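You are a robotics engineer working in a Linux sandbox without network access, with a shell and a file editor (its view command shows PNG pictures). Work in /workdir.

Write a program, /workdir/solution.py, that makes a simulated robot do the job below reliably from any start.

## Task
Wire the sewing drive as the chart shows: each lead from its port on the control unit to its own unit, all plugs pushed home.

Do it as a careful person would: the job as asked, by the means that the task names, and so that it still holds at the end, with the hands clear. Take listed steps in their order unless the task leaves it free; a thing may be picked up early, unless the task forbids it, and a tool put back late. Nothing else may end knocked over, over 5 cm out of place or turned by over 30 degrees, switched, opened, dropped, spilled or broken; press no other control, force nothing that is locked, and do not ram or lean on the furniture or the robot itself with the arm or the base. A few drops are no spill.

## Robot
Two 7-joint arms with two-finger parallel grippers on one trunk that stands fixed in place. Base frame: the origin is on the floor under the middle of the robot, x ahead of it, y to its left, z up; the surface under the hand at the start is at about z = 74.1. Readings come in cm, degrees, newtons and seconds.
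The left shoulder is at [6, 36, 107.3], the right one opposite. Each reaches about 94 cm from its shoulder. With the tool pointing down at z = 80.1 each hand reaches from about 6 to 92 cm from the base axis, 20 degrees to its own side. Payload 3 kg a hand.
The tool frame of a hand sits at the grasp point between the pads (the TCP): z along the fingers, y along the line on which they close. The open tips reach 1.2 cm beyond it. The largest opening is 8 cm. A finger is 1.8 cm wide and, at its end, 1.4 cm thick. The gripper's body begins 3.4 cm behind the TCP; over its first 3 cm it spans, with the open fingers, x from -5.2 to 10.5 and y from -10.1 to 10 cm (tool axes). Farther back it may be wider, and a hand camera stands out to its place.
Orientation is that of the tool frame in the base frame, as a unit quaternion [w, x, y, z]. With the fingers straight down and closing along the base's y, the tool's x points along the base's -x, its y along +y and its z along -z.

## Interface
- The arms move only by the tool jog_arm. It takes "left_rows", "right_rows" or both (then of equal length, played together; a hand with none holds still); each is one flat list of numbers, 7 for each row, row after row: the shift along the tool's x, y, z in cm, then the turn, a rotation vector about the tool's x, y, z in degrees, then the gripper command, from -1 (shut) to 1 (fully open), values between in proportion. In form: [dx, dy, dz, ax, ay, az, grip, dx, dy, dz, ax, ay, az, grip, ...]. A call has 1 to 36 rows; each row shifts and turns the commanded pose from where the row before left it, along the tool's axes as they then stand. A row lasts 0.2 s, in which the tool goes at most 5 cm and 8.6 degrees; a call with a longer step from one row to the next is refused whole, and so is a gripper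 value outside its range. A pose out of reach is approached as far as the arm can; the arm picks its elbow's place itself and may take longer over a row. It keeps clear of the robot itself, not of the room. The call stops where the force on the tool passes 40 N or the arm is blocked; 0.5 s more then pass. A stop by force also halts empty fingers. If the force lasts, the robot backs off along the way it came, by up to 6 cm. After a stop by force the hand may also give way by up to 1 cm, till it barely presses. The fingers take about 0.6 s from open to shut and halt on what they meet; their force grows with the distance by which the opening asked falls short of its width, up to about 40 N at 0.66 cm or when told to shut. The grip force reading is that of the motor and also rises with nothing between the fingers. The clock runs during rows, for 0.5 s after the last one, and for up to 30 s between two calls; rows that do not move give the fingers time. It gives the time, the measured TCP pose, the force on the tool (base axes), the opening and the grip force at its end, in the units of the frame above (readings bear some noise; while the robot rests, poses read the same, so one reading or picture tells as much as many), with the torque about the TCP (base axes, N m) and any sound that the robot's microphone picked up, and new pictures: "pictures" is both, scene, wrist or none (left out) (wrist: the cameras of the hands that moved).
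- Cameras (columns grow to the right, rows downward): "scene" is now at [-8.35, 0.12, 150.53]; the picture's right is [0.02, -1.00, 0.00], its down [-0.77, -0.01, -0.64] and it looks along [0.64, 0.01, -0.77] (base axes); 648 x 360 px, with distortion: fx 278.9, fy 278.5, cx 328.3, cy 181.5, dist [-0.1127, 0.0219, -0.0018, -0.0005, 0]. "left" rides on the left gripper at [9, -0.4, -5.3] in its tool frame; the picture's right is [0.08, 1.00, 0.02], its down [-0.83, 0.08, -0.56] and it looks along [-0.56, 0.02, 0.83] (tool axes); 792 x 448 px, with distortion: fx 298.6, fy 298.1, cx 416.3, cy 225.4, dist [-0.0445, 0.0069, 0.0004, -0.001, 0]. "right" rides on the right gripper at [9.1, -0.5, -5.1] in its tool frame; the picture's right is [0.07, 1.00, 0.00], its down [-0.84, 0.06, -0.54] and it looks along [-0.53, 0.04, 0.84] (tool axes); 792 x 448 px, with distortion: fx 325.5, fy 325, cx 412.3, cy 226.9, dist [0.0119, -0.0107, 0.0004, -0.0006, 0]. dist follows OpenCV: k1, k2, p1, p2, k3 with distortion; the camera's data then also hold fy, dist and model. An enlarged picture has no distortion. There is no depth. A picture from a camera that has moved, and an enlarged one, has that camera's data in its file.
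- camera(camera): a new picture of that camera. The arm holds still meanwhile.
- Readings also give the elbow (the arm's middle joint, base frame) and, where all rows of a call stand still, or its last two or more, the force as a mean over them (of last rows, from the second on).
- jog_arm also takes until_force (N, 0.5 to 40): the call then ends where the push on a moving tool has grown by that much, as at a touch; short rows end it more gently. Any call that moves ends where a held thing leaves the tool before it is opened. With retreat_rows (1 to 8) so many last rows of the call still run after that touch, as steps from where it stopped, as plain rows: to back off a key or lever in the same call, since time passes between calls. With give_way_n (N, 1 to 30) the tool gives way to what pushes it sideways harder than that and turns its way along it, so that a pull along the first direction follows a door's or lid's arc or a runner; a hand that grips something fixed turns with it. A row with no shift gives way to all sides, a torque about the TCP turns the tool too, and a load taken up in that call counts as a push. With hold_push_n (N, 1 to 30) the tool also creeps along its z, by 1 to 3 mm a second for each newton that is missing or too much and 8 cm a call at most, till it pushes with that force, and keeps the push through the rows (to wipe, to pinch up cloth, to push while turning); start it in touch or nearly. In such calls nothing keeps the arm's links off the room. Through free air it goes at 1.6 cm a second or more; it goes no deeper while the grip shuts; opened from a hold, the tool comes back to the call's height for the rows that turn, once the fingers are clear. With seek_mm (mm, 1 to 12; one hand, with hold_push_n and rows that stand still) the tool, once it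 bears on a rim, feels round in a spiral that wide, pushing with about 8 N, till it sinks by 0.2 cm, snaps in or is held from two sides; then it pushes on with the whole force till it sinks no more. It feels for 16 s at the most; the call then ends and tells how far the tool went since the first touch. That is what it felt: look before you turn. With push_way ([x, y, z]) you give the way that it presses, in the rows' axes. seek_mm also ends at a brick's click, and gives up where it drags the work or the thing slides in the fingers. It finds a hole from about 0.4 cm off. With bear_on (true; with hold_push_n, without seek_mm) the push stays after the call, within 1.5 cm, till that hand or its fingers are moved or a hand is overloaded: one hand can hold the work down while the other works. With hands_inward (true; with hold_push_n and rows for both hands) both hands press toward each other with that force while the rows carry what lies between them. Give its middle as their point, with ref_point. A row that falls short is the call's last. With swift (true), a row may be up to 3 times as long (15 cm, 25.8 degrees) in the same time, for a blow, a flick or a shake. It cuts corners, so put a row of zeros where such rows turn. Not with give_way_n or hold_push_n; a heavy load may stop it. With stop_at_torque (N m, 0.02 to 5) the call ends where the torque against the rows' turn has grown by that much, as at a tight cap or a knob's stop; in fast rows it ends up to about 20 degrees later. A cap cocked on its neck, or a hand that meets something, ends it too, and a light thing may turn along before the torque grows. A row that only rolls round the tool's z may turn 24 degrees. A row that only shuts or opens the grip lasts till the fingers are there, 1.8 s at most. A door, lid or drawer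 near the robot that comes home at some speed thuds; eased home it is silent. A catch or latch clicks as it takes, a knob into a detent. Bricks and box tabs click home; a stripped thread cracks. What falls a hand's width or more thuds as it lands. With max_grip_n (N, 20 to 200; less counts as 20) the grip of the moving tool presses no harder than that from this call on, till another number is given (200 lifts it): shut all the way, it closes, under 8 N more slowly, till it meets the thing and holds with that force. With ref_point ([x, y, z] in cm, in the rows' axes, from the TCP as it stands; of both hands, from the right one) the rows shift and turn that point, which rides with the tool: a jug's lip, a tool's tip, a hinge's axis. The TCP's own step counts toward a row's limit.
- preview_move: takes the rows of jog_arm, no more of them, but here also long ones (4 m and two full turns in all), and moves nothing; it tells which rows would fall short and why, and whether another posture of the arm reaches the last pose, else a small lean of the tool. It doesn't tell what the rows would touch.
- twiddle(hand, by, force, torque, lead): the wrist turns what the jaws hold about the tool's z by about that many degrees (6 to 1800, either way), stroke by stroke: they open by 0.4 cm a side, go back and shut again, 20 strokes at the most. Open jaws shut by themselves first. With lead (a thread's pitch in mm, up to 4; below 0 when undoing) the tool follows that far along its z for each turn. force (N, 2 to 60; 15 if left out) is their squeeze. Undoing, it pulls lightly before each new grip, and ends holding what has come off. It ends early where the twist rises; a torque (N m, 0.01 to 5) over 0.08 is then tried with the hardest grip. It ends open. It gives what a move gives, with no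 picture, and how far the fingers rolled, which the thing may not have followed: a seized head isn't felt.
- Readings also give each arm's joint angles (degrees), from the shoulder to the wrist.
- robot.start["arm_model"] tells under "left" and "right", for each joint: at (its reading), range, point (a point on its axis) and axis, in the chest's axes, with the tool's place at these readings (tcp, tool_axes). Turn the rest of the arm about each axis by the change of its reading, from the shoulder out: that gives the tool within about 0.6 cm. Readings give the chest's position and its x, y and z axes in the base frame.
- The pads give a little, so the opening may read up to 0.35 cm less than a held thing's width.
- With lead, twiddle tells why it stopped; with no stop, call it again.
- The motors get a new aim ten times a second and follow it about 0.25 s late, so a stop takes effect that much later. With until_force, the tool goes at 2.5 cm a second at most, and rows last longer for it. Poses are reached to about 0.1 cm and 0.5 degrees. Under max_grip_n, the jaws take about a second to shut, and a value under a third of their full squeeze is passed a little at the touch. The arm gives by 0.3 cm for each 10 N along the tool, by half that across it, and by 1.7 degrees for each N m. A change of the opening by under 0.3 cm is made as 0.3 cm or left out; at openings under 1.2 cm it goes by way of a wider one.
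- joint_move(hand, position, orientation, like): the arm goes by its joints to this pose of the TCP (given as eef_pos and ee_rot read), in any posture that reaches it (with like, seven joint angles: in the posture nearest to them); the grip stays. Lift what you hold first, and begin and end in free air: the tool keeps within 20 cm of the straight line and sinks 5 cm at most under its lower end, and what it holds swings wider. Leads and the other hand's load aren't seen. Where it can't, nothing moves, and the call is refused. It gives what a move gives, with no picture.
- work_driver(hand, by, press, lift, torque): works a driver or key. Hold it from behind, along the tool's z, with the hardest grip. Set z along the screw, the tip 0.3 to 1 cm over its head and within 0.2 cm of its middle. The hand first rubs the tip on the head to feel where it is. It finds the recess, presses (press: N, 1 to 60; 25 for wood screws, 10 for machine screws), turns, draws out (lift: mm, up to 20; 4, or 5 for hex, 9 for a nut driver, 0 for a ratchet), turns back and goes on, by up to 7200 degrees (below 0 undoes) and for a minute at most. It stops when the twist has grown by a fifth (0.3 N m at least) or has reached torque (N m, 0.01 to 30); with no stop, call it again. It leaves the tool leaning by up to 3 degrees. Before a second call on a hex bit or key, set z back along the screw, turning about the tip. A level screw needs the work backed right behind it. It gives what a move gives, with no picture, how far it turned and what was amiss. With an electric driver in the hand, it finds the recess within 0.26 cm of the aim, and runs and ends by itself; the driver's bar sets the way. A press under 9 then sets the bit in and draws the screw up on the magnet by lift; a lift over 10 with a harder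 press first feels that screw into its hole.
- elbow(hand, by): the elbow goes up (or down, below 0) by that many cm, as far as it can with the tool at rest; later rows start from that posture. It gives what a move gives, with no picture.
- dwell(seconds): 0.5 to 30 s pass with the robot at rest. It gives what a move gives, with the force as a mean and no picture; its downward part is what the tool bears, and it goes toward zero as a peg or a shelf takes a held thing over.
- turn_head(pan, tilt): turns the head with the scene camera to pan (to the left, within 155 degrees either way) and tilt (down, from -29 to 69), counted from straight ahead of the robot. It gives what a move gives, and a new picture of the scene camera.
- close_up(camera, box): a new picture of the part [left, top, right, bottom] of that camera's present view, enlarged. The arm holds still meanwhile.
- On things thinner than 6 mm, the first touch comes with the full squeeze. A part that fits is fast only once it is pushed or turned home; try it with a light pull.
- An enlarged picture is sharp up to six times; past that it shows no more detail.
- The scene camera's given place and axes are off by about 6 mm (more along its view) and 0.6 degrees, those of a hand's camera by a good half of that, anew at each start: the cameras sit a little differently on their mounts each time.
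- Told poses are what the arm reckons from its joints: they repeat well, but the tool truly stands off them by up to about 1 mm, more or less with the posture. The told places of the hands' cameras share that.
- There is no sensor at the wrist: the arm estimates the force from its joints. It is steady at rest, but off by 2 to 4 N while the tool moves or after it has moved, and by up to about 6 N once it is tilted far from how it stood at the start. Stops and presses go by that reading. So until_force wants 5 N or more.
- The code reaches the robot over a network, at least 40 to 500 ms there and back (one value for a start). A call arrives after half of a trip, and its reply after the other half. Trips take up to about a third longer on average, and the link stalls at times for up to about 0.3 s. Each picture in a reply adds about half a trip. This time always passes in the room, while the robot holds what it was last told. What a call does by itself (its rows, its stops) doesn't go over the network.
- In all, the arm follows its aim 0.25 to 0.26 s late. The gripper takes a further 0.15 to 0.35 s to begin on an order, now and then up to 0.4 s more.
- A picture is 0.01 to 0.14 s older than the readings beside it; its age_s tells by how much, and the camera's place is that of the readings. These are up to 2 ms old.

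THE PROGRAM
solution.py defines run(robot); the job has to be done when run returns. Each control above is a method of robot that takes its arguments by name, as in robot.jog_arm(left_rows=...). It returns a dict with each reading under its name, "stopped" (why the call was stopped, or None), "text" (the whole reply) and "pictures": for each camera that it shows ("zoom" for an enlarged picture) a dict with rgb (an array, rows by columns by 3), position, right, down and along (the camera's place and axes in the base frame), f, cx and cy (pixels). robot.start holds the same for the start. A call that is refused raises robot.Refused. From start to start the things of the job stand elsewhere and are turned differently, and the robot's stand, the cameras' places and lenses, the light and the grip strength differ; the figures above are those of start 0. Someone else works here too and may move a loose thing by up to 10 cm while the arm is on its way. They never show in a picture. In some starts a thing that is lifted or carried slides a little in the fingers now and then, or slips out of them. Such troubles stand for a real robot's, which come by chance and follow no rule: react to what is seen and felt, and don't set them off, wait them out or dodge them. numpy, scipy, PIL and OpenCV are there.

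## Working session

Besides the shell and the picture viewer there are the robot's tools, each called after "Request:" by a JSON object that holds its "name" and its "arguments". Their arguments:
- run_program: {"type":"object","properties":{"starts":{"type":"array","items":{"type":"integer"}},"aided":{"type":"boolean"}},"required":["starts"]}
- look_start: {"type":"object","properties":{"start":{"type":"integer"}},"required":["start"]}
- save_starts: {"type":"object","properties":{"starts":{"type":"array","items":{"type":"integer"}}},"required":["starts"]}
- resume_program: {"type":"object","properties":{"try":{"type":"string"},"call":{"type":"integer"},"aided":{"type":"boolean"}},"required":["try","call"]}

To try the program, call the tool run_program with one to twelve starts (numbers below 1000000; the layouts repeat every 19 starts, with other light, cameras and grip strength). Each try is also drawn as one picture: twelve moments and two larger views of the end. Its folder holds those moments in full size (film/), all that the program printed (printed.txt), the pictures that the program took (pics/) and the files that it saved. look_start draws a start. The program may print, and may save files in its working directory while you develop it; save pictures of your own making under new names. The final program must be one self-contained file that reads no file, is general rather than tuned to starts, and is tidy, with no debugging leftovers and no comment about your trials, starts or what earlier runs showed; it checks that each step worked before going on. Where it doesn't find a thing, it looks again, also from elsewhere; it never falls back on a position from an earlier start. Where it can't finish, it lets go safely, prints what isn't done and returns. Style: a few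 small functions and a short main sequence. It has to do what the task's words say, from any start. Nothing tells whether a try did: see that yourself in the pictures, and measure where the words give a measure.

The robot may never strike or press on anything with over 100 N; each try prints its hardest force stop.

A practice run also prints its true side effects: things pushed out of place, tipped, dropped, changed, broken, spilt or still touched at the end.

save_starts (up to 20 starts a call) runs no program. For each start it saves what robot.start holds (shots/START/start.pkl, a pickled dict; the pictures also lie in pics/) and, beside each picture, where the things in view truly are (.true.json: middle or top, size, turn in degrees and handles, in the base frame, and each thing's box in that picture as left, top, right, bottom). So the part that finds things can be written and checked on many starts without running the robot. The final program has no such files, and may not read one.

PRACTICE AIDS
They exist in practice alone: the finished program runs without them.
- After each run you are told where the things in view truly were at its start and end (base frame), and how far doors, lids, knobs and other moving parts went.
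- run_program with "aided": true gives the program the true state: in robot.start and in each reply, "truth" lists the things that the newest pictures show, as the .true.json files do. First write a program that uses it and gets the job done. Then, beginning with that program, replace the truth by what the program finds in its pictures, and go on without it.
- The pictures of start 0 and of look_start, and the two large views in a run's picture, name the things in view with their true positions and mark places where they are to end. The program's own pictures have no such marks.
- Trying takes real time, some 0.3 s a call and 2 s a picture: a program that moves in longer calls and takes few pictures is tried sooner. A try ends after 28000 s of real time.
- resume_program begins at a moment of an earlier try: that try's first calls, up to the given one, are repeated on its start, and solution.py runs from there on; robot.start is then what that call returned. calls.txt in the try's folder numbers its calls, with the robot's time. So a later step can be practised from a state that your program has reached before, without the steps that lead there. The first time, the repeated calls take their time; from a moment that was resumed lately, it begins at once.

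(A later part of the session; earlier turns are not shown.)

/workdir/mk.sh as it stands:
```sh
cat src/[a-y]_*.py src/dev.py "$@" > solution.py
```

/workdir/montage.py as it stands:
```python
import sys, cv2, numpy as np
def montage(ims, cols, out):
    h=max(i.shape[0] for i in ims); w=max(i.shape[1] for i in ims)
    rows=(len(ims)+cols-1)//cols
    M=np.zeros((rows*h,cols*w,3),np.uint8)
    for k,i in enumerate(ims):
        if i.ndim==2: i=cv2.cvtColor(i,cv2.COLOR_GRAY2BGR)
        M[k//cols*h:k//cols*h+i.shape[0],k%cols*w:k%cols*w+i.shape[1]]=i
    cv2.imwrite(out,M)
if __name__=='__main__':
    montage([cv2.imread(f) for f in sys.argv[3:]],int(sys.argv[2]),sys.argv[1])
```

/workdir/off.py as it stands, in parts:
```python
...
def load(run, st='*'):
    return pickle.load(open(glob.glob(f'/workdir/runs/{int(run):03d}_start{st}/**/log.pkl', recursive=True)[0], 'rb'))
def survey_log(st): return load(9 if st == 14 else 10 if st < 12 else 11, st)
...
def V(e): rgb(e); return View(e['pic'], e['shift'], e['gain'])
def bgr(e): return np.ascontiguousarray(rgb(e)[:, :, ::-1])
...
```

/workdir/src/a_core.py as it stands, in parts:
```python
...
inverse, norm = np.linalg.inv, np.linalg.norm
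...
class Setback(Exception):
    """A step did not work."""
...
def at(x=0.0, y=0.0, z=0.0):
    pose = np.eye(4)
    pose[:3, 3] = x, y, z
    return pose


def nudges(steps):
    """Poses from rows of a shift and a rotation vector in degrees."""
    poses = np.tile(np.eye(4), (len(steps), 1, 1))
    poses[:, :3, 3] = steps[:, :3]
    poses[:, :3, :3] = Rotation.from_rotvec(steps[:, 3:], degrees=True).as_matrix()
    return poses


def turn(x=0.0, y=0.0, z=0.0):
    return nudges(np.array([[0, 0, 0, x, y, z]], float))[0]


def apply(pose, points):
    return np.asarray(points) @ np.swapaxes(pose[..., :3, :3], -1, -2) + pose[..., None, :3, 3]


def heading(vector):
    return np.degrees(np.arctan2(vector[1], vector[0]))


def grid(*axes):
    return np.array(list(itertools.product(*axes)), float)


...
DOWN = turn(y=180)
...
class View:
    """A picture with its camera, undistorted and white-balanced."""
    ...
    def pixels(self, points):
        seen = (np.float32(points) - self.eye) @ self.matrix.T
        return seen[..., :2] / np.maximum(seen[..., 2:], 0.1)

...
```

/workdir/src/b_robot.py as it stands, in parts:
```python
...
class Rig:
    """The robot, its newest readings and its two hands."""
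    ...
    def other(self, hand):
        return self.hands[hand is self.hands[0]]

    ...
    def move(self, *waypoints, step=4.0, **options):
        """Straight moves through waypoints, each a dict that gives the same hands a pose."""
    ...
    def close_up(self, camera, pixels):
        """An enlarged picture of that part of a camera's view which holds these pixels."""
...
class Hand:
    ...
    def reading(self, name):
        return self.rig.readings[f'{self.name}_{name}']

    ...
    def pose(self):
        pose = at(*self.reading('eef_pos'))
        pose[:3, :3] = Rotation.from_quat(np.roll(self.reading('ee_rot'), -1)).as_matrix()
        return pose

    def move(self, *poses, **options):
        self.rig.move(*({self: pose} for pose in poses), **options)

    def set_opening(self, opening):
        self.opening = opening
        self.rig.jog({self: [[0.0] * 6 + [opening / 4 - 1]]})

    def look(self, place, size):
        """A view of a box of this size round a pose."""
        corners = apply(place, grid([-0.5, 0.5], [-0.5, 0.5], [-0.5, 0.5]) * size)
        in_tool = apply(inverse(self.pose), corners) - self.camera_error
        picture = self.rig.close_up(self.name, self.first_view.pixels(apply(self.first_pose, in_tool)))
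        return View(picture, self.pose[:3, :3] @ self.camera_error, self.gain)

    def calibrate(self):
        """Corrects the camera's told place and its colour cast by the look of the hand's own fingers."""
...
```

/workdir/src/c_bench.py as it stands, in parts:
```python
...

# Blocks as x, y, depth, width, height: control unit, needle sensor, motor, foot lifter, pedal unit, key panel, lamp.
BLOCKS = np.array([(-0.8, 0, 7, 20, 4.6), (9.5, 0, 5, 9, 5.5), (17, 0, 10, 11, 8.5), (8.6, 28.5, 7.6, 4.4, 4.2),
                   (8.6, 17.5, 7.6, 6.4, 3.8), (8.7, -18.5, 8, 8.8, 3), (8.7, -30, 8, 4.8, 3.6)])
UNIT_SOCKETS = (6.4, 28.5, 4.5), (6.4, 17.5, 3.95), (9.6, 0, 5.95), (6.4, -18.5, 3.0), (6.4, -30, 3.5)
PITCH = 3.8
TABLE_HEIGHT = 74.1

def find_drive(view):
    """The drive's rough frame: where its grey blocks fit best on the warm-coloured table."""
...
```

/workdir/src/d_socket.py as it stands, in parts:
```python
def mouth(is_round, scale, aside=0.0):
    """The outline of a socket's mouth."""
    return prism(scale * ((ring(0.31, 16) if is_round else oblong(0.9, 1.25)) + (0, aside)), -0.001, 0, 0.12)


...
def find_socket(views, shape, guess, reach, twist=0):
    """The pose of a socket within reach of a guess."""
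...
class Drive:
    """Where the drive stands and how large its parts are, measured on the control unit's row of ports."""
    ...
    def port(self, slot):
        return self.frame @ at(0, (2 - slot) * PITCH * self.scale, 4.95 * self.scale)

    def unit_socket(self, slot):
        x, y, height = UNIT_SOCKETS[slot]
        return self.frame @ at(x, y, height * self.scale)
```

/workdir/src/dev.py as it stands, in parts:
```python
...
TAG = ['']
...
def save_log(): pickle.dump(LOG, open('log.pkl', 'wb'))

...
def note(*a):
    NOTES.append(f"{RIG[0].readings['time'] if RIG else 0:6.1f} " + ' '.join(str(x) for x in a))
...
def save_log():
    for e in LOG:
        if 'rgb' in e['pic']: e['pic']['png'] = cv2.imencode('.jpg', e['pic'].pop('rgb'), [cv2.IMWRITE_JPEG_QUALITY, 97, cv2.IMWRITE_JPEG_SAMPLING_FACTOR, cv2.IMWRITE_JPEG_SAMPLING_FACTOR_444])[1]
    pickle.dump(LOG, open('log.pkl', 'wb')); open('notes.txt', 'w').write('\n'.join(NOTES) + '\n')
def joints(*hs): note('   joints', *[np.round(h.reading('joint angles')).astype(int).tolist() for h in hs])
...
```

View /workdir/runs/012_start17/film.png

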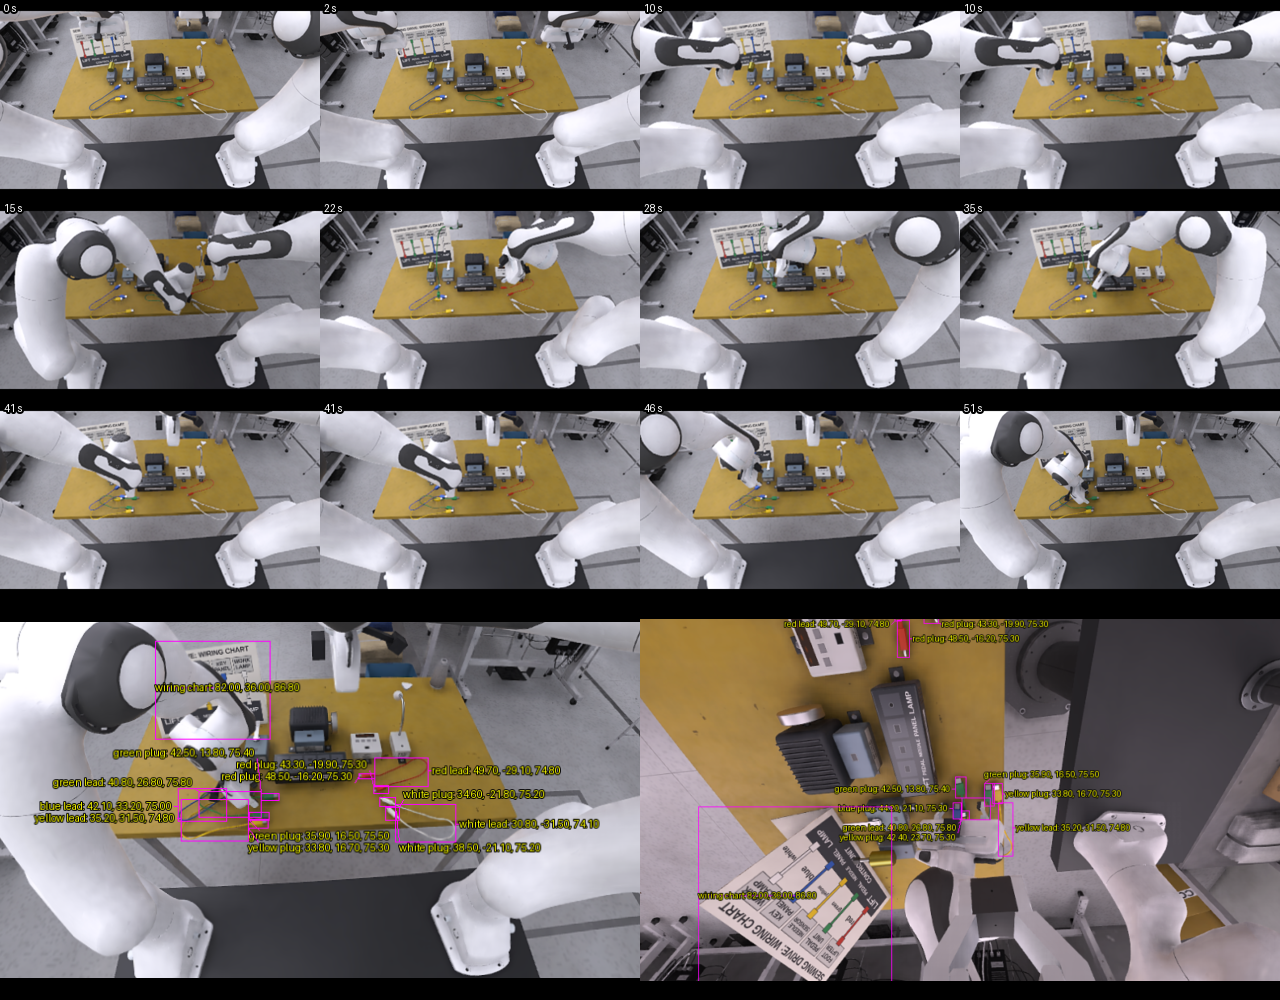

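```bash
cd /workdir
cat > e4.py <<'E'
def true_plugs(rig, colour):
    return [t for t in rig.robot.truth or [] if t['name'] == colour + ' plug']
def swing(rig, colour, what):
    P = []
    for i in range(7):
        rig.robot.close_up(camera='scene', box=[170, 0, 490, 260]); t = min(true_plugs(rig, colour), key=lambda t: t['centre'][2])
        P.append([*t['centre'], t['yaw'], t['tilt']]); time.sleep(.08)
    P = np.array(P); note(what, 'mean', P.mean(0).round(1), 'half range', (np.ptp(P, axis=0) / 2).round(2))
def run(robot):
  try:
    rig = Rig(robot); L, R = rig.hands
    start = robot.start['truth']
    for colour, holder in (('green', L), ('white', R)):
        rig.move({h: at(42, 32 * h.side, 100) @ turn(z=-90 * h.side) @ DOWN for h in rig.hands})
        t = min([t for t in start if t['name'] == colour + ' plug'], key=lambda t: t['centre'][0]); z0 = t['foot_top_z'][0]
        goal = at(*t['centre']) @ at(z=.95) @ turn(z=t['yaw'] - 90 * holder.side) @ DOWN
        holder.opening = 3.5
        holder.move(at(z=8) @ goal); holder.move(goal, step=2); holder.set_opening(0)
        holder.move(at(z=44) @ goal, step=2); swing(rig, colour, 'lifted')
        H = lambda z: at(40, -6 * holder.side, z0 + z) @ turn(z=-90 * holder.side) @ DOWN
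        holder.move(H(48)); swing(rig, colour, 'carried')
        robot.dwell(seconds=15); swing(rig, colour, 'after 15 s')
        for low, step in ((38, .4), (38, .2), (41, .2)):
            holder.move(H(low), step=2); holder.move(H(46), step=step); holder.move(H(54), step=1); swing(rig, colour, f'touched {low} {step}')
        robot.dwell(seconds=10); swing(rig, colour, 'after 10 s')
        holder.move(H(40), at(0, 35 * holder.side) @ H(2.2)); holder.set_opening(4); holder.move(at(z=15) @ holder.pose)
  except Setback as e: note('SETBACK', e)
  finally: save_log()
E
./mk.sh e4.py
```

```text
(no output)
```

Request:
{"name": "run_program", "arguments": {"starts": [17], "aided": true}}

```text
start 17: the program ran to its end; ended at 9 s after 3 calls; force stops 1, the hardest at 40 N; side effects: the hand isn't clear of drive green lead a; picture: runs/013_start17/film.png
truly, at the start (base frame, cm): red lead middle [49.7, -29.1, 74.8]; red plug middle [43.3, -19.9, 75.3], turned 22.0 degrees; red plug middle [48.5, -16.2, 75.3], turned -4.0 degrees; green lead middle [41.3, -1.0, 74.8]; green plug middle [36.5, -12.6, 75.3], turned -23.0 degrees; green plug middle [40.7, -12.8, 75.3], turned 0.0 degrees; yellow lead middle [35.2, 31.5, 74.8]; yellow plug middle [33.9, 16.7, 75.3], turned 7.0 degrees; yellow plug middle [42.4, 23.7, 75.3], turned 4.0 degrees; blue lead middle [42.1, 33.2, 75.1]; blue plug middle [44.2, 21.1, 75.3], turned -10.0 degrees; blue plug middle [51.8, 25.2, 75.3], turned 41.0 degrees; white lead middle [30.8, -31.5, 74.1]; white plug middle [34.6, -21.8, 75.2], turned -53.0 degrees; white plug middle [38.5, -21.1, 75.2], turned -33.0 degrees; wiring chart middle [82.0, 36.0, 86.8], turned -84.0 degrees
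truly, at the end (base frame, cm): red lead middle [49.7, -29.1, 74.8]; red plug middle [43.3, -19.9, 75.3], turned 22.0 degrees; red plug middle [48.5, -16.2, 75.3], turned -4.0 degrees; green lead middle [41.3, -1.0, 74.8]; green plug middle [36.5, -12.6, 75.3], turned -23.0 degrees; green plug middle [40.8, -12.8, 75.3], turned 0.0 degrees; yellow lead middle [35.2, 31.5, 74.8]; yellow plug middle [33.9, 16.7, 75.3], turned 7.0 degrees; yellow plug middle [42.4, 23.7, 75.3], turned 4.0 degrees; blue lead middle [42.1, 33.2, 75.1]; blue plug middle [44.2, 21.1, 75.3], turned -10.0 degrees; blue plug middle [51.8, 25.2, 75.3], turned 41.0 degrees; white lead middle [30.8, -31.5, 74.1]; white plug middle [34.6, -21.8, 75.2], turned -53.0 degrees; white plug middle [38.5, -21.1, 75.2], turned -33.0 degrees
```

```bash
cd /workdir && cat runs/013_start17/notes.txt
```

```text
   8.6 SETBACK stopped in row 5 (left hand): the force on the tool passed its limit at 40 N (the readings are from after the stop); the commanded pose is now the measured one
```

```bash
cd /workdir && cat > t_box.py <<'E'
from off import *
FR=pickle.load(open('frames.pkl','rb'))
BL=np.array([(-0.8, 0, 7, 20, 4.9), (9.2, 0, 4.6, 9, 5.9), (17, 0, 10, 11.5, 10), (8.3, 28.5, 7.6, 4.6, 4.5),
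  (8.3, 17.5, 7.6, 6.4, 4.0), (8.3, -18.5, 8, 8.8, 3), (8.3, -30, 8, 4.8, 3.5),(12,28.5,6,3.2,7.5),(14,17.5,9,2.2,5),(12,-30,3,2,19)])
ims=[]
for st,idx in ((12,(4,5,7,10)),(0,(10,11))):
    L=survey_log(st); F,k=FR[st][:2]
    for i in idx:
        v=V(L[i]); im=bgr(L[i])
        for x,y,d,w,h in BL:
            C=grid([-.5,.5],[-.5,.5],[0,1]); uv=v.pixels(apply(F,C*[d*k,w*k,h*k]+[x,y,0])).clip(-1e4,1e4)
            for a in range(8):
                for b in range(a):
                    if abs(C[a]-C[b]).sum()==1: cv2.line(im,tuple(np.int32(uv[a]).tolist()),tuple(np.int32(uv[b]).tolist()),(0,0,255),1)
        ims.append(im)
montage(ims,2,'v/a.png')
E
python3 t_box.py
```

```text
(no output)
```

View /workdir/v/a.png

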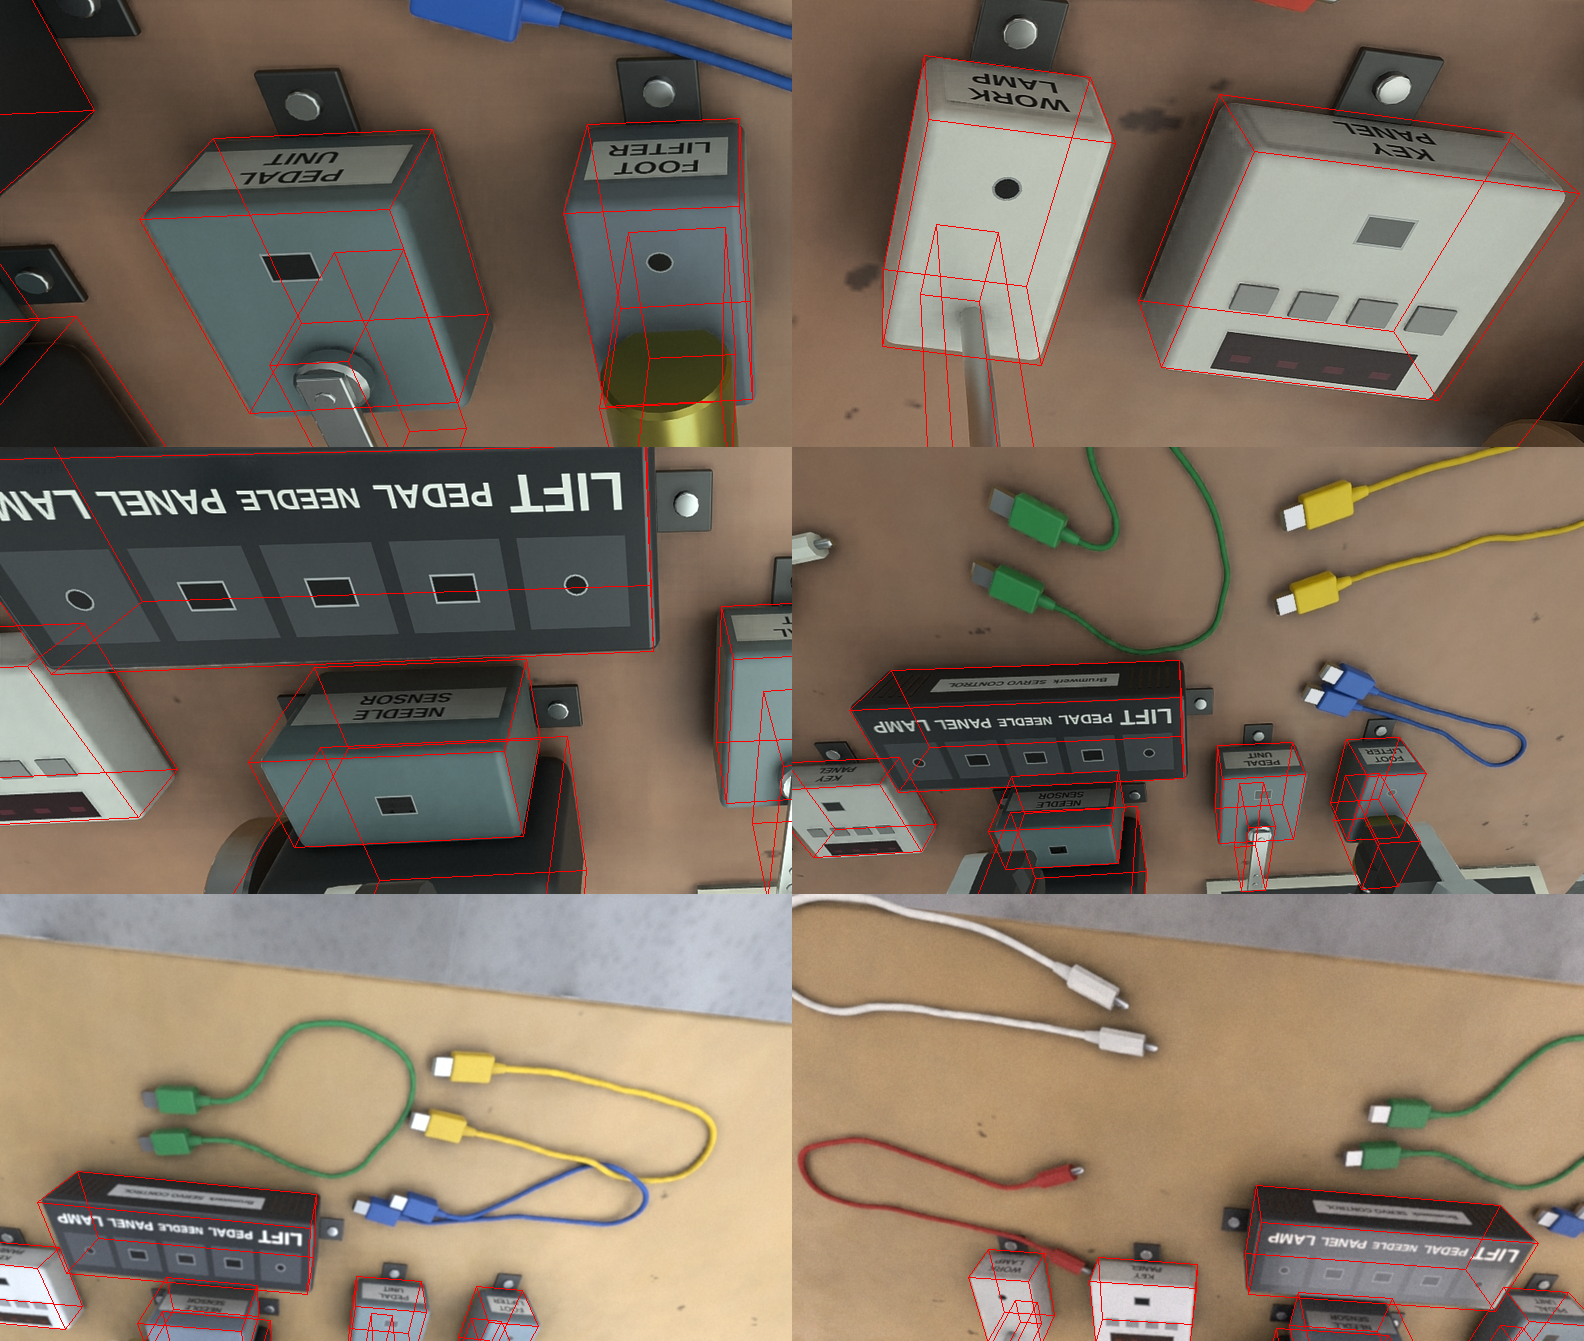

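```bash
cd /workdir && python3 - <<'E'
s=open('/workdir/src/c_bench.py').read()
a=s.index('# Blocks as'); b=s.index('UNIT_SOCKETS')
s=s[:a]+'''# Blocks as x, y, depth, width, height: control unit, needle sensor, motor, foot lifter, pedal unit, key panel, lamp.
BLOCKS = [(-0.8, 0, 7, 20, 4.9), (9.3, 0, 4.8, 9, 5.9), (17, 0, 10, 11, 9.5), (8.3, 28.5, 7.6, 4.6, 4.5),
          (8.3, 17.5, 7.6, 6.4, 4), (8.3, -18.5, 8, 8.8, 3), (8.3, -30, 8, 4.8, 3.5)]
# What stands out from them: the lifter's cylinder, the pedal's lever, the lamp's neck, the motor's handwheel.
FITTINGS = [(12, 28.5, 6, 3.2, 7.6), (14, 17.5, 9, 2.2, 5), (12, -30, 4, 3, 19), (17, -7, 7, 3, 9)]
'''+s[b:]
open('/workdir/src/c_bench.py','w').write(s)
s=open('/workdir/src/d_socket.py').read()
s+='''
    def obstacles(self):
        """Its parts as boxes: pose and size."""
        return [(self.frame @ at(x, y), self.scale * np.array([depth, width, 2 * height]))
                for x, y, depth, width, height in BLOCKS + FITTINGS]
'''
open('/workdir/src/d_socket.py','w').write(s)
E
cat > src/g_pick.py <<'E'


# Picking a lead up.

def gripper_points(opening):
    """Points on those parts of a hand that can meet something below it, in the tool frame."""
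    fingers = [(x, side * (opening / 2 + y), z) for x in (-0.8, 0, 0.8) for side in (-1, 1)
               for y, z in ((0, 1.2), (0.7, 1.2), (1.4, 1.2), (1.6, -0.6), (2.5, -2.4))]
    across = np.linspace(-10, 10, 15)
    return np.vstack([fingers, grid([-1.4, 1.4], across, [-3.4]), grid([-2.2, 2.2], across, [-4.3]),
                      grid([-5.2, -3.5], [-1.5, 1.5], [-4.5]), grid([9.3], [-1.5, 1.5], [-4.8]),
                      grid([7.3, 11.2], [-1.5, 1.5], [-6.5]), grid([-4.4, 4.4], [-4, 0, 4], [-10])])


def clearance(points, boxes):
    """For each set of points, the least distance to any of the boxes; below 0 inside one."""
    return np.min([(np.abs(apply(inverse(pose), points)) - np.divide(size, 2)).max(-1).min(-1) for pose, size in boxes], 0)


def plan_grips(plug, size, obstacles, others):
    """Ways to grip a lying plug from above, by its body or else by its sleeve: cost, tool pose and opening."""
    leans = grid([0], [0], [-0.15, 0, 0.15, 0.3], [-12, -8, -4, 0, 4, 8, 12], [-30, -15, 0, 15, 30], [-24, -12, 0, 12, 24])
    grips = []
    for along, width, handicap in ((0, size[1], 0), (-0.8, size[1], 0.1), (0.8, size[1], 0.1), (1.1 * size[2], 0.4, 0.7)):
        spot, opening = apply(plug, [(0, 0, along)])[0], width + 1.3
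        for flip in (0, 180):
            level = at(*spot) @ turn(z=heading(plug[:, 2]) + flip)
            poses = level @ nudges(leans) @ at(z=0.85) @ DOWN
            points = apply(poses, gripper_points(opening))
            bite = 1.23 - apply(inverse(poses) @ level, [(0, width / 2, 0), (0, -width / 2, 0)])[..., 2].max(1)
            shortfalls = [0.6 - clearance(points, obstacles), 0.3 - clearance(points, [(plug, size), *others]),
                          0.3 - (points[..., 2].min(1) - plug[2, 3] + size[0] / 2), 0.35 - bite]
            costs = handicap + 6 * (np.clip(shortfalls, 0, None) ** 2).sum(0) + np.abs(leans[:, 3:]) @ [0.008, 0.004, 0.008]
            grips.append((costs.min(), poses[costs.argmin()], opening))
    return grips
E
cat > aid.py <<'E'
def true_plugs(rig, colour):
    return [t for t in rig.robot.truth or [] if t['name'] == colour + ' plug']
def lying(t):
    P = at(*t['centre']) @ turn(z=t['yaw'] - 90) @ turn(y=90)
    return P if P[1, 2] * (-1 if t['name'][0] in 'rw' else 1) > 0 else P @ turn(x=180)
def psize(t, k): return k * np.array([1.35, 1.35, 2.6] if t['name'][0] in 'rw' else [1.4, 1.72, 2.65])
def aided_pick(rig, drive, holder, colour, gone=()):
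    T = [t for t in rig.robot.start['truth'] if 'plug' in t['name'] and t['name'].split()[0] not in gone]; G = []
    for t in T:
        if t['name'].startswith(colour):
            G += plan_grips(lying(t), psize(t, drive.scale), drive.obstacles(), [(lying(o), psize(o, drive.scale)) for o in T if o is not t])
    cost, goal, holder.opening = min([g for g in G if g[1][1, 0] * holder.side > -.3], key=lambda g: g[0])
    holder.move(goal @ at(z=-8)); TAG[0] = 'pre'; holder.look(goal, (9, 9, 2))
    holder.move(goal, step=2); holder.set_opening(0); note(colour, 'picked', round(cost, 2), goal[:3, 2].round(2), holder.reading('grip_width'), holder.reading('wrist_force'))
    return goal
def begin(robot):
    rig = Rig(robot); L, R = rig.hands
    rig.move({h: at(52, 42 * h.side, 104) @ DOWN for h in rig.hands})
    for h in rig.hands: h.calibrate()
    B = find_drive(View(robot.camera(camera='scene')['pictures']['scene']))
    return rig, Drive(R if B[1, 3] < 0 else L, B)
def swing(rig, colour, what):
    P = []
    for i in range(7):
        rig.robot.close_up(camera='scene', box=[170, 0, 490, 260]); t = min(true_plugs(rig, colour), key=lambda t: t['centre'][2])
        P.append([*t['centre'], t['yaw'], t['tilt']]); time.sleep(.08)
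    P = np.array(P); note(what, 'mean', P.mean(0).round(1), 'half range', (np.ptp(P, axis=0) / 2).round(2))
E
cat > e4.py <<'E'
def run(robot):
  try:
    rig, drive = begin(robot); L, R = rig.hands
    for colour, holder in (('green', L), ('white', R)):
        rig.move({h: at(42, 32 * h.side, 100) @ turn(z=-90 * h.side) @ DOWN for h in rig.hands})
        goal = aided_pick(rig, drive, holder, colour); z0 = drive.frame[2, 3]
        holder.move(at(z=44) @ goal, step=2); swing(rig, colour, 'lifted')
        H = lambda z: at(40, -6 * holder.side, z0 + z) @ turn(z=-90 * holder.side) @ DOWN
        holder.move(H(48)); swing(rig, colour, 'carried')
        robot.dwell(seconds=15); swing(rig, colour, 'after 15 s')
        for low, step in ((38, .4), (38, .2), (40.5, .2)):
            holder.move(H(low), step=2); holder.move(H(46), step=step); holder.move(H(54), step=1); swing(rig, colour, f'touched {low} {step}')
        robot.dwell(seconds=10); swing(rig, colour, 'after 10 s')
        holder.move(H(40), at(0, 45 * holder.side) @ H(2.2)); holder.set_opening(4); holder.move(at(z=15) @ holder.pose)
  except Setback as e: note('SETBACK', e)
  finally: save_log()
E
./mk.sh aid.py e4.py
```

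```text
(no output)
```

Request:
{"name": "run_program", "arguments": {"starts": [17], "aided": true}}

```text
start 17: the program ran to its end; ended at 190 s after 150 calls; force stops 0; side effects: none; picture: runs/014_start17/film.png
truly, at the start (base frame, cm): red lead middle [49.7, -29.1, 74.8]; red plug middle [43.3, -19.9, 75.3], turned 22.0 degrees; red plug middle [48.5, -16.2, 75.3], turned -4.0 degrees; green lead middle [41.3, -1.0, 74.8]; green plug middle [36.5, -12.6, 75.3], turned -23.0 degrees; green plug middle [40.7, -12.8, 75.3], turned 0.0 degrees; yellow lead middle [35.2, 31.5, 74.8]; yellow plug middle [33.9, 16.7, 75.3], turned 7.0 degrees; yellow plug middle [42.4, 23.7, 75.3], turned 4.0 degrees; blue lead middle [42.1, 33.2, 75.1]; blue plug middle [44.2, 21.1, 75.3], turned -10.0 degrees; blue plug middle [51.8, 25.2, 75.3], turned 41.0 degrees; white lead middle [30.8, -31.5, 74.1]; white plug middle [34.6, -21.8, 75.2], turned -53.0 degrees; white plug middle [38.5, -21.1, 75.2], turned -33.0 degrees; wiring chart middle [82.0, 36.0, 86.8], turned -84.0 degrees
truly, at the end (base frame, cm): red lead middle [49.7, -29.1, 74.8]; red plug middle [43.3, -19.9, 75.3], turned 22.0 degrees; red plug middle [48.5, -16.2, 75.3], turned -4.0 degrees; green lead middle [39.5, 26.5, 75.3]; green plug middle [39.2, 38.7, 75.8], turned -15.0 degrees; green plug middle [41.4, 6.0, 75.3], turned 174.0 degrees; yellow lead middle [35.2, 31.5, 74.8]; yellow plug middle [33.9, 16.7, 75.3], turned 7.0 degrees; yellow plug middle [42.4, 23.7, 75.3], turned 4.0 degrees; blue lead middle [42.1, 33.3, 75.0]; blue plug middle [44.2, 21.1, 75.3], turned -9.0 degrees; blue plug middle [51.7, 25.2, 75.3], turned 40.0 degrees; white lead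 middle [42.3, -26.4, 75.2]; white plug middle [40.9, -40.6, 75.3], turned 67.0 degrees; white plug middle [42.7, -6.1, 75.3], turned -172.0 degrees; wiring chart middle [82.0, 36.0, 86.8], turned -84.0 degrees
```

```bash
cd /workdir && cat runs/014_start17/notes.txt
```

```text
   7.2 socket 0.45 [0.04 0.73 1.06] -1.0
   7.2 socket 0.56 [ 0.16  0.43 -0.29] 0.0
   7.2 socket 0.87 [ 0.2  -0.56 -0.33] 0.0
  18.4 green picked 0.06 [-0. -0. -1.] 1.83 [-0.5, 0.3, 0.4]
  23.5 lifted mean [ 39.6  -5.5  80.4 150.1   9.4] half range [2.05 7.85 0.6  8.5  5.5 ]
  26.1 carried mean [ 40.3   1.1  83.  172.7  11.1] half range [1.5  9.9  0.85 7.   7.5 ]
  26.1 after 15 s mean [ 40.3   0.9  82.3 172.7   5.9] half range [1.25 3.85 0.2  2.5  2.5 ]
  53.2 touched 38 0.4 mean [ 40.4   0.7  88.2 172.3   4. ] half range [0.05 0.1  0.05 0.5  0.  ]
  68.3 touched 38 0.2 mean [ 40.3   0.7  88.  172.9   3.7] half range [0.05 0.1  0.05 1.   0.5 ]
  79.9 touched 40.5 0.2 mean [ 40.4   0.8  88.  173.    3.1] half range [0.  0.  0.  0.  0.5]
  79.9 after 10 s mean [ 40.4   0.8  88.  173.    3. ] half range [0. 0. 0. 0. 0.]
 108.0 white picked 0.0 [ 0.  0. -1.] 1.35 [0.4, -2.3, 3.7]
 113.0 lifted mean [ 29.5 -26.8  80.4 131.3   6.7] half range [4.25 2.2  0.25 3.5  3.  ]
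 116.4 carried mean [  40.6   -0.4   82.4 -176.     6.7] half range [2.2  4.45 0.25 3.   3.  ]
 116.4 after 15 s mean [  40.7   -0.5   82.2 -176.1    4.6] half range [0.95 1.7  0.1  1.   1.5 ]
 143.7 touched 38 0.4 mean [  40.8   -0.5   88.2 -176.1    3.7] half range [0.1  0.2  0.05 0.5  0.5 ]
 158.7 touched 38 0.2 mean [  40.7   -0.5   88.2 -176.7    4. ] half range [0.05 0.05 0.05 0.5  0.  ]
 170.1 touched 40.5 0.2 mean [  40.6   -0.4   88.2 -176.3    4. ] half range [0.05 0.05 0.05 0.5  0.  ]
 170.1 after 10 s mean [  40.6   -0.4   88.2 -176.     4. ] half range [0. 0. 0. 0. 0.]
```

```bash
cd /workdir
cat > e3.py <<'E'
SLANT = 30
GRIP = at(-0.4, 0, 0.6) @ turn(y=-SLANT) @ DOWN
def grab(rig, drive, holder, taker, colour, roll, offset, first):
    B = drive.frame; s = taker.side
    low = lambda: min(true_plugs(rig, colour), key=lambda t: t['centre'][2])
    Y = np.clip((inverse(B) @ [B[0, 3], 0, 0, 1])[1], -6, 8)
    spot = B @ at(-12.5, Y, 0)
    top = lambda h, y, z: spot @ at(0, h.side * y, z) @ turn(z=-90 * h.side) @ DOWN
    side = turn(z=heading(B[:, 0]) - 90 * s)
    wait = at(*spot[:3, 3]) @ side @ at(-14, 0, 22) @ GRIP
    if first:
        holder.move(at(z=44) @ holder.pose, top(holder, -6.5, 46), top(holder, -6.5, 38), step=2)
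        holder.move(top(holder, -6.5, 45), step=.25); rig.move({holder: top(holder, -6.5, 53), taker: wait}, step=1.5)
    else:
        rig.move({holder: top(holder, 14, 20), taker: top(taker, 8, 45)}, {holder: top(holder, 16, 26), taker: top(taker, 7, 26)},
                 {holder: top(holder, 14, 28), taker: top(taker, 7, 10)}, {holder: top(holder, 12, 28), taker: top(taker, 5, 4)})
        TAG[0] = 'swap'; rig.close_up('scene', np.array([[170, 0], [490, 220]]))
        taker.set_opening(4); taker.move(at(0, 3 * s, 5) @ taker.pose, wait); taker.opening = 8
        holder.move(top(holder, 8, 28), step=1); swing(rig, colour, 'down')
        holder.move(top(holder, 8, 41), step=.25); holder.move(top(holder, 8, 47), step=1.5)
    joints(holder, taker); swing(rig, colour, 'up')
    TAG[0] = 'hang_scene'; rig.close_up('scene', np.array([[170, 0], [490, 220]]))
    TAG[0] = 'far'; taker.look(spot @ at(z=13), (12, 12, 16)); t = low()
    note(colour, 'hang', first, (inverse(spot) @ [*t['centre'], 1])[:3].round(1), t['yaw'], t['tilt'])
    if t['centre'][2] < B[2, 3] + 7: raise Setback('low')
    c = at(*t['centre']) @ side
    TAG[0] = 'hang'
    for d in ((-6, 6, 12), (-6, -6, 12), (-5, 0, 6)):
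        taker.move(c @ at(*d) @ GRIP); taker.look(c, (4, 4, 7))
    t = low()
    want = (t['yaw'] - 90 - heading(side[:, 0]) + 90) % 180 - 90
    P = at(*t['centre']) @ side @ turn(z=np.clip(want, -25, 25) * (colour not in ('red', 'white')))
    goal = P @ turn(x=-roll * s) @ at(y=-offset * s) @ GRIP
    taker.move(P @ at(-4, 0, 1) @ inverse(P) @ goal); taker.move(goal, step=1.5)
    TAG[0] = 'before'; taker.look(P, (4, 4, 7)); t1 = low()
    taker.set_opening(0)
    TAG[0] = 'held'; taker.look(taker.pose @ inverse(GRIP), (3, 3, 6)); t2 = low()
    note(colour, 'want', round(want), 'moved', np.round(np.array(t1['centre']) - t['centre'], 1), 'width', taker.reading('grip_width'), 'in hand', (GRIP @ inverse(taker.pose) @ [*t2['centre'], 1])[:3].round(2), t2['tilt'])
    joints(taker)
    if taker.reading('grip_width') < 1: raise Setback('missed')
    return spot
def run(robot):
  try:
    rig, drive = begin(robot); L, R = rig.hands; B = drive.frame; gone = []
    for colour, slot, holder, roll, offset in (('green', 1, L, 20, 0), ('yellow', 2, L, 0, 2.2), ('blue', 3, L, -20, 0), ('white', 4, R, 0, 2.2), ('red', 0, R, 20, 0)):
        rig.move({h: B @ at(-12, 32 * h.side, 25) @ turn(z=-90 * h.side) @ DOWN for h in rig.hands})
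        aided_pick(rig, drive, holder, colour, gone); gone.append(colour)
        taker = rig.other(holder); taker.opening = 8
        grab(rig, drive, holder, taker, colour, roll, offset, True)
        spot = grab(rig, drive, taker, holder, colour, roll, offset, False)
        rig.move({h: spot @ at(0, 13 * h.side, 18 + 14 * (h is taker)) @ turn(z=-90 * h.side) @ DOWN for h in rig.hands}, {h: spot @ at(0, 13 * h.side, 18) @ turn(z=-90 * h.side) @ DOWN for h in rig.hands})
        for h in rig.hands:
            TAG[0] = 'held2'; h.look(h.pose @ inverse(GRIP), (3, 3, 6))
        U = L if slot < 2 else R
        for h, S in ((U, drive.unit_socket(slot)), (rig.other(U), drive.port(slot))):
            o = rig.other(h)
            Yw = (inverse(B) @ S)[1, 3] + o.side * 22
            rig.move({h: S @ at(-4, 0, 15) @ GRIP, o: B @ at(-9, Yw + o.side * 8 * (h is not U), 22) @ turn(z=-90 * o.side) @ DOWN})
            TAG[0] = 'port'; views = [h.look(S, (5, 5, 1))]
            h.move(S @ at(0, 0, 5.5) @ GRIP); views.append(h.look(S @ at(z=3), (3, 3, 8)))
            t = min(true_plugs(rig, colour), key=lambda t: norm(t['centre'] - h.pose[:3, 3]))
            note('in hand', (GRIP @ inverse(h.pose) @ [*t['centre'], 1])[:3].round(2), t['yaw'], t['tilt']); joints(h)
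            try: S = find_socket(views, mouth(slot in (0, 4), drive.scale), S, (1, 1, .6), 3 * (slot % 4 > 0))
            except Setback: pass
            d = (GRIP @ inverse(h.pose) @ [*t['centre'], 1])[:3]
            if norm(d) > 2: raise Setback('lost')
            h.move(S @ at(*-d) @ at(0, 0, 3.2) @ GRIP); h.look(S @ at(z=2), (3, 3, 6))
            try: h.move(S @ at(*-d) @ at(0, 0, .8) @ GRIP, step=.3)
            except Setback as e: note(e)
            note('pushed', rig.readings.get('heard'), h.reading('wrist_force'), (inverse(S) @ h.pose @ inverse(GRIP) @ at(*d))[:3, 3].round(2))
            h.move(at(z=.5) @ h.pose); TAG[0] = 'seated'; h.look(S @ at(z=2), (3, 3, 6)); h.set_opening(2.6); h.move(h.pose @ at(z=-4), S @ at(-8, 0, 14) @ GRIP)
            TAG[0] = 'check'; h.look(S @ at(z=2), (5, 5, 6))
            t = min(true_plugs(rig, colour), key=lambda t: norm(t['centre'] - S[:3, 3])); note('   seated at', (inverse(S) @ [*t['centre'], 1])[:3].round(2), t['tilt'])
        TAG[0] = 'after'; rig.close_up('scene', np.array([[170, 40], [490, 220]]))
  except Setback as e: note('SETBACK', e)
  finally: save_log()
E
./mk.sh aid.py e3.py
```

```text
(no output)
```

Request:
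{"name": "run_program", "arguments": {"starts": [0,17], "aided": true}}

```text
start 0: the program ran to its end; ended at 16 s after 12 calls; force stops 1, the hardest at 40 N; side effects: drive green lead b is still touched; picture: runs/015_start0/film.png
truly, at the start (base frame, cm): red lead middle [61.5, -37.4, 74.4]; red plug middle [59.1, -26.1, 74.8], turned 21.0 degrees; red plug middle [67.7, -26.3, 74.8], turned -31.0 degrees; green lead middle [52.0, 8.7, 74.4]; green plug middle [52.1, -1.3, 74.8], turned 2.0 degrees; green plug middle [55.4, -2.3, 74.8], turned 7.0 degrees; yellow lead middle [51.7, 30.4, 74.5]; yellow plug middle [48.1, 19.1, 74.8], turned 2.0 degrees; yellow plug middle [52.3, 18.1, 74.8], turned -8.0 degrees; blue lead middle [58.7, 27.2, 74.6]; blue plug middle [59.5, 17.5, 74.8], turned -14.0 degrees; blue plug middle [60.2, 14.5, 74.8], turned -14.0 degrees; white lead middle [45.7, -33.0, 74.4]; white plug middle [45.7, -22.3, 74.8], turned -24.0 degrees; white plug middle [48.8, -20.7, 74.8], turned -6.0 degrees; wiring chart middle [92.4, 19.0, 87.2], turned -78.0 degrees
truly, at the end (base frame, cm): red lead middle [61.5, -37.4, 74.4]; red plug middle [59.1, -26.1, 74.8], turned 21.0 degrees; red plug middle [67.7, -26.3, 74.8], turned -31.0 degrees; green lead middle [52.1, 8.7, 74.4]; green plug middle [52.1, -1.3, 74.8], turned 2.0 degrees; green plug middle [55.5, -2.3, 74.8], turned 8.0 degrees; yellow lead middle [51.7, 30.4, 74.5]; yellow plug middle [48.1, 19.1, 74.8], turned 2.0 degrees; yellow plug middle [52.3, 18.1, 74.8], turned -8.0 degrees; blue lead middle [58.7, 27.2, 74.6]; blue plug middle [59.5, 17.5, 74.8], turned -14.0 degrees; blue plug middle [60.2, 14.5, 74.8], turned -14.0 degrees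; white lead middle [45.7, -33.0, 74.4]; white plug middle [45.7, -22.3, 74.8], turned -24.0 degrees; white plug middle [48.8, -20.7, 74.8], turned -6.0 degrees; wiring chart middle [92.4, 19.0, 87.2], turned -78.0 degrees

start 17: the program ran to its end; ended at 43 s after 36 calls; force stops 0; side effects: drive green lead a is still touched; drive green lead b is still touched; drive green lead is still touched; picture: runs/015_start17/film.png
truly, at the start (base frame, cm): red lead middle [49.7, -29.1, 74.8]; red plug middle [43.3, -19.9, 75.3], turned 22.0 degrees; red plug middle [48.5, -16.2, 75.3], turned -4.0 degrees; green lead middle [41.3, -1.0, 74.8]; green plug middle [36.5, -12.6, 75.3], turned -23.0 degrees; green plug middle [40.7, -12.8, 75.3], turned 0.0 degrees; yellow lead middle [35.2, 31.5, 74.8]; yellow plug middle [33.9, 16.7, 75.3], turned 7.0 degrees; yellow plug middle [42.4, 23.7, 75.3], turned 4.0 degrees; blue lead middle [42.1, 33.2, 75.1]; blue plug middle [44.2, 21.1, 75.3], turned -10.0 degrees; blue plug middle [51.8, 25.2, 75.3], turned 41.0 degrees; white lead middle [30.8, -31.5, 74.1]; white plug middle [34.6, -21.8, 75.2], turned -53.0 degrees; white plug middle [38.5, -21.1, 75.2], turned -33.0 degrees; wiring chart middle [82.0, 36.0, 86.8], turned -84.0 degrees
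truly, at the end (base frame, cm): red lead middle [49.7, -29.1, 74.8]; red plug middle [43.3, -19.9, 75.3], turned 22.0 degrees; red plug middle [48.5, -16.2, 75.3], turned -4.0 degrees; green lead middle [39.2, 1.4, 108.9]; green plug middle [39.6, -6.2, 126.5], turned -1.0 degrees; green plug middle [40.0, 2.4, 87.3], turned 164.0 degrees; yellow lead middle [35.2, 31.5, 74.8]; yellow plug middle [33.9, 16.7, 75.3], turned 7.0 degrees; yellow plug middle [42.4, 23.7, 75.3], turned 4.0 degrees; blue lead middle [42.1, 33.2, 75.1]; blue plug middle [44.2, 21.1, 75.3], turned -10.0 degrees; blue plug middle [51.8, 25.2, 75.3], turned 41.0 degrees; white lead middle [30.8, -31.5, 74.1]; white plug middle [34.6, -21.8, 75.2], turned -53.0 degrees; white plug middle [38.5, -21.1, 75.2], turned -33.0 degrees
```

```bash
cd /workdir && cat runs/015_start0/notes.txt; echo; cat runs/015_start17/notes.txt
```

```text
   6.3 socket 0.30 [ 2.72  0.5  -0.36] -1.6
   6.3 socket 0.32 [-0.22 -0.28  0.24] 0.0
   6.3 socket 0.54 [-0.18  0.2   0.25] 0.0
  15.9 SETBACK stopped in row 5 (left hand): the force on the tool passed its limit at 40 N (the readings are from after the stop); the commanded pose is now the measured one

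   6.3 socket 0.47 [0.08 0.73 0.98] -0.9
   6.3 socket 0.55 [ 0.17  0.43 -0.27] -0.0
   6.3 socket 0.87 [ 0.16 -0.59 -0.29] -0.0
  16.8 green picked 0.07 [-0. -0. -1.] 1.83 [-1.3, 0.4, 1.1]
  33.0    joints [30, -2, 21, 91, 1, 91, -40] [49, -22, -22, 161, 38, 30, -93]
  33.0 up mean [ 40.    0.5  86.9 174.    3.4] half range [0.1  0.35 0.05 1.   0.5 ]
  33.0 green hang True [ 0.3  0.2 12.5] 174.0 4
  43.1 green want -5 moved [-0.2  2.4  0.4] width 0.0 in hand [1.81 0.31 0.33] 3
  43.1    joints [77, 15, -37, 138, 71, 45, -96]
  43.1 SETBACK missed
```

```bash
cd /workdir && ls runs/015_start17/film/ && python3 -c "
from off import *
L=load(15,17); ims=[bgr(e) for e in L if e['tag'] in ('before','held')]
fs=sorted(glob.glob('runs/015_start17/film/*.png'))[-2:]+sorted(glob.glob('runs/015_start0/film/*.png'))[-2:]; print(fs)
montage(ims+[cv2.imread(f) for f in fs],2,'v/a.png')
e=L[-1]; print(e['poses']['right'].round(2))
"
```

```text
00_0s.png
01_2s.png
02_2s.png
03_10s.png
04_16s.png
05_24s.png
06_24s.png
07_30s.png
08_36s.png
09_41s.png
10_41s.png
11_43s.png
['runs/015_start17/film/10_41s.png', 'runs/015_start17/film/11_43s.png', 'runs/015_start0/film/10_16s.png', 'runs/015_start0/film/11_16s.png']
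[[-0.26 -0.93 -0.24 40.14]
 [-0.84  0.1   0.53  0.16]
 [-0.47  0.34 -0.81 87.45]
 [ 0.    0.    0.    1.  ]]
```

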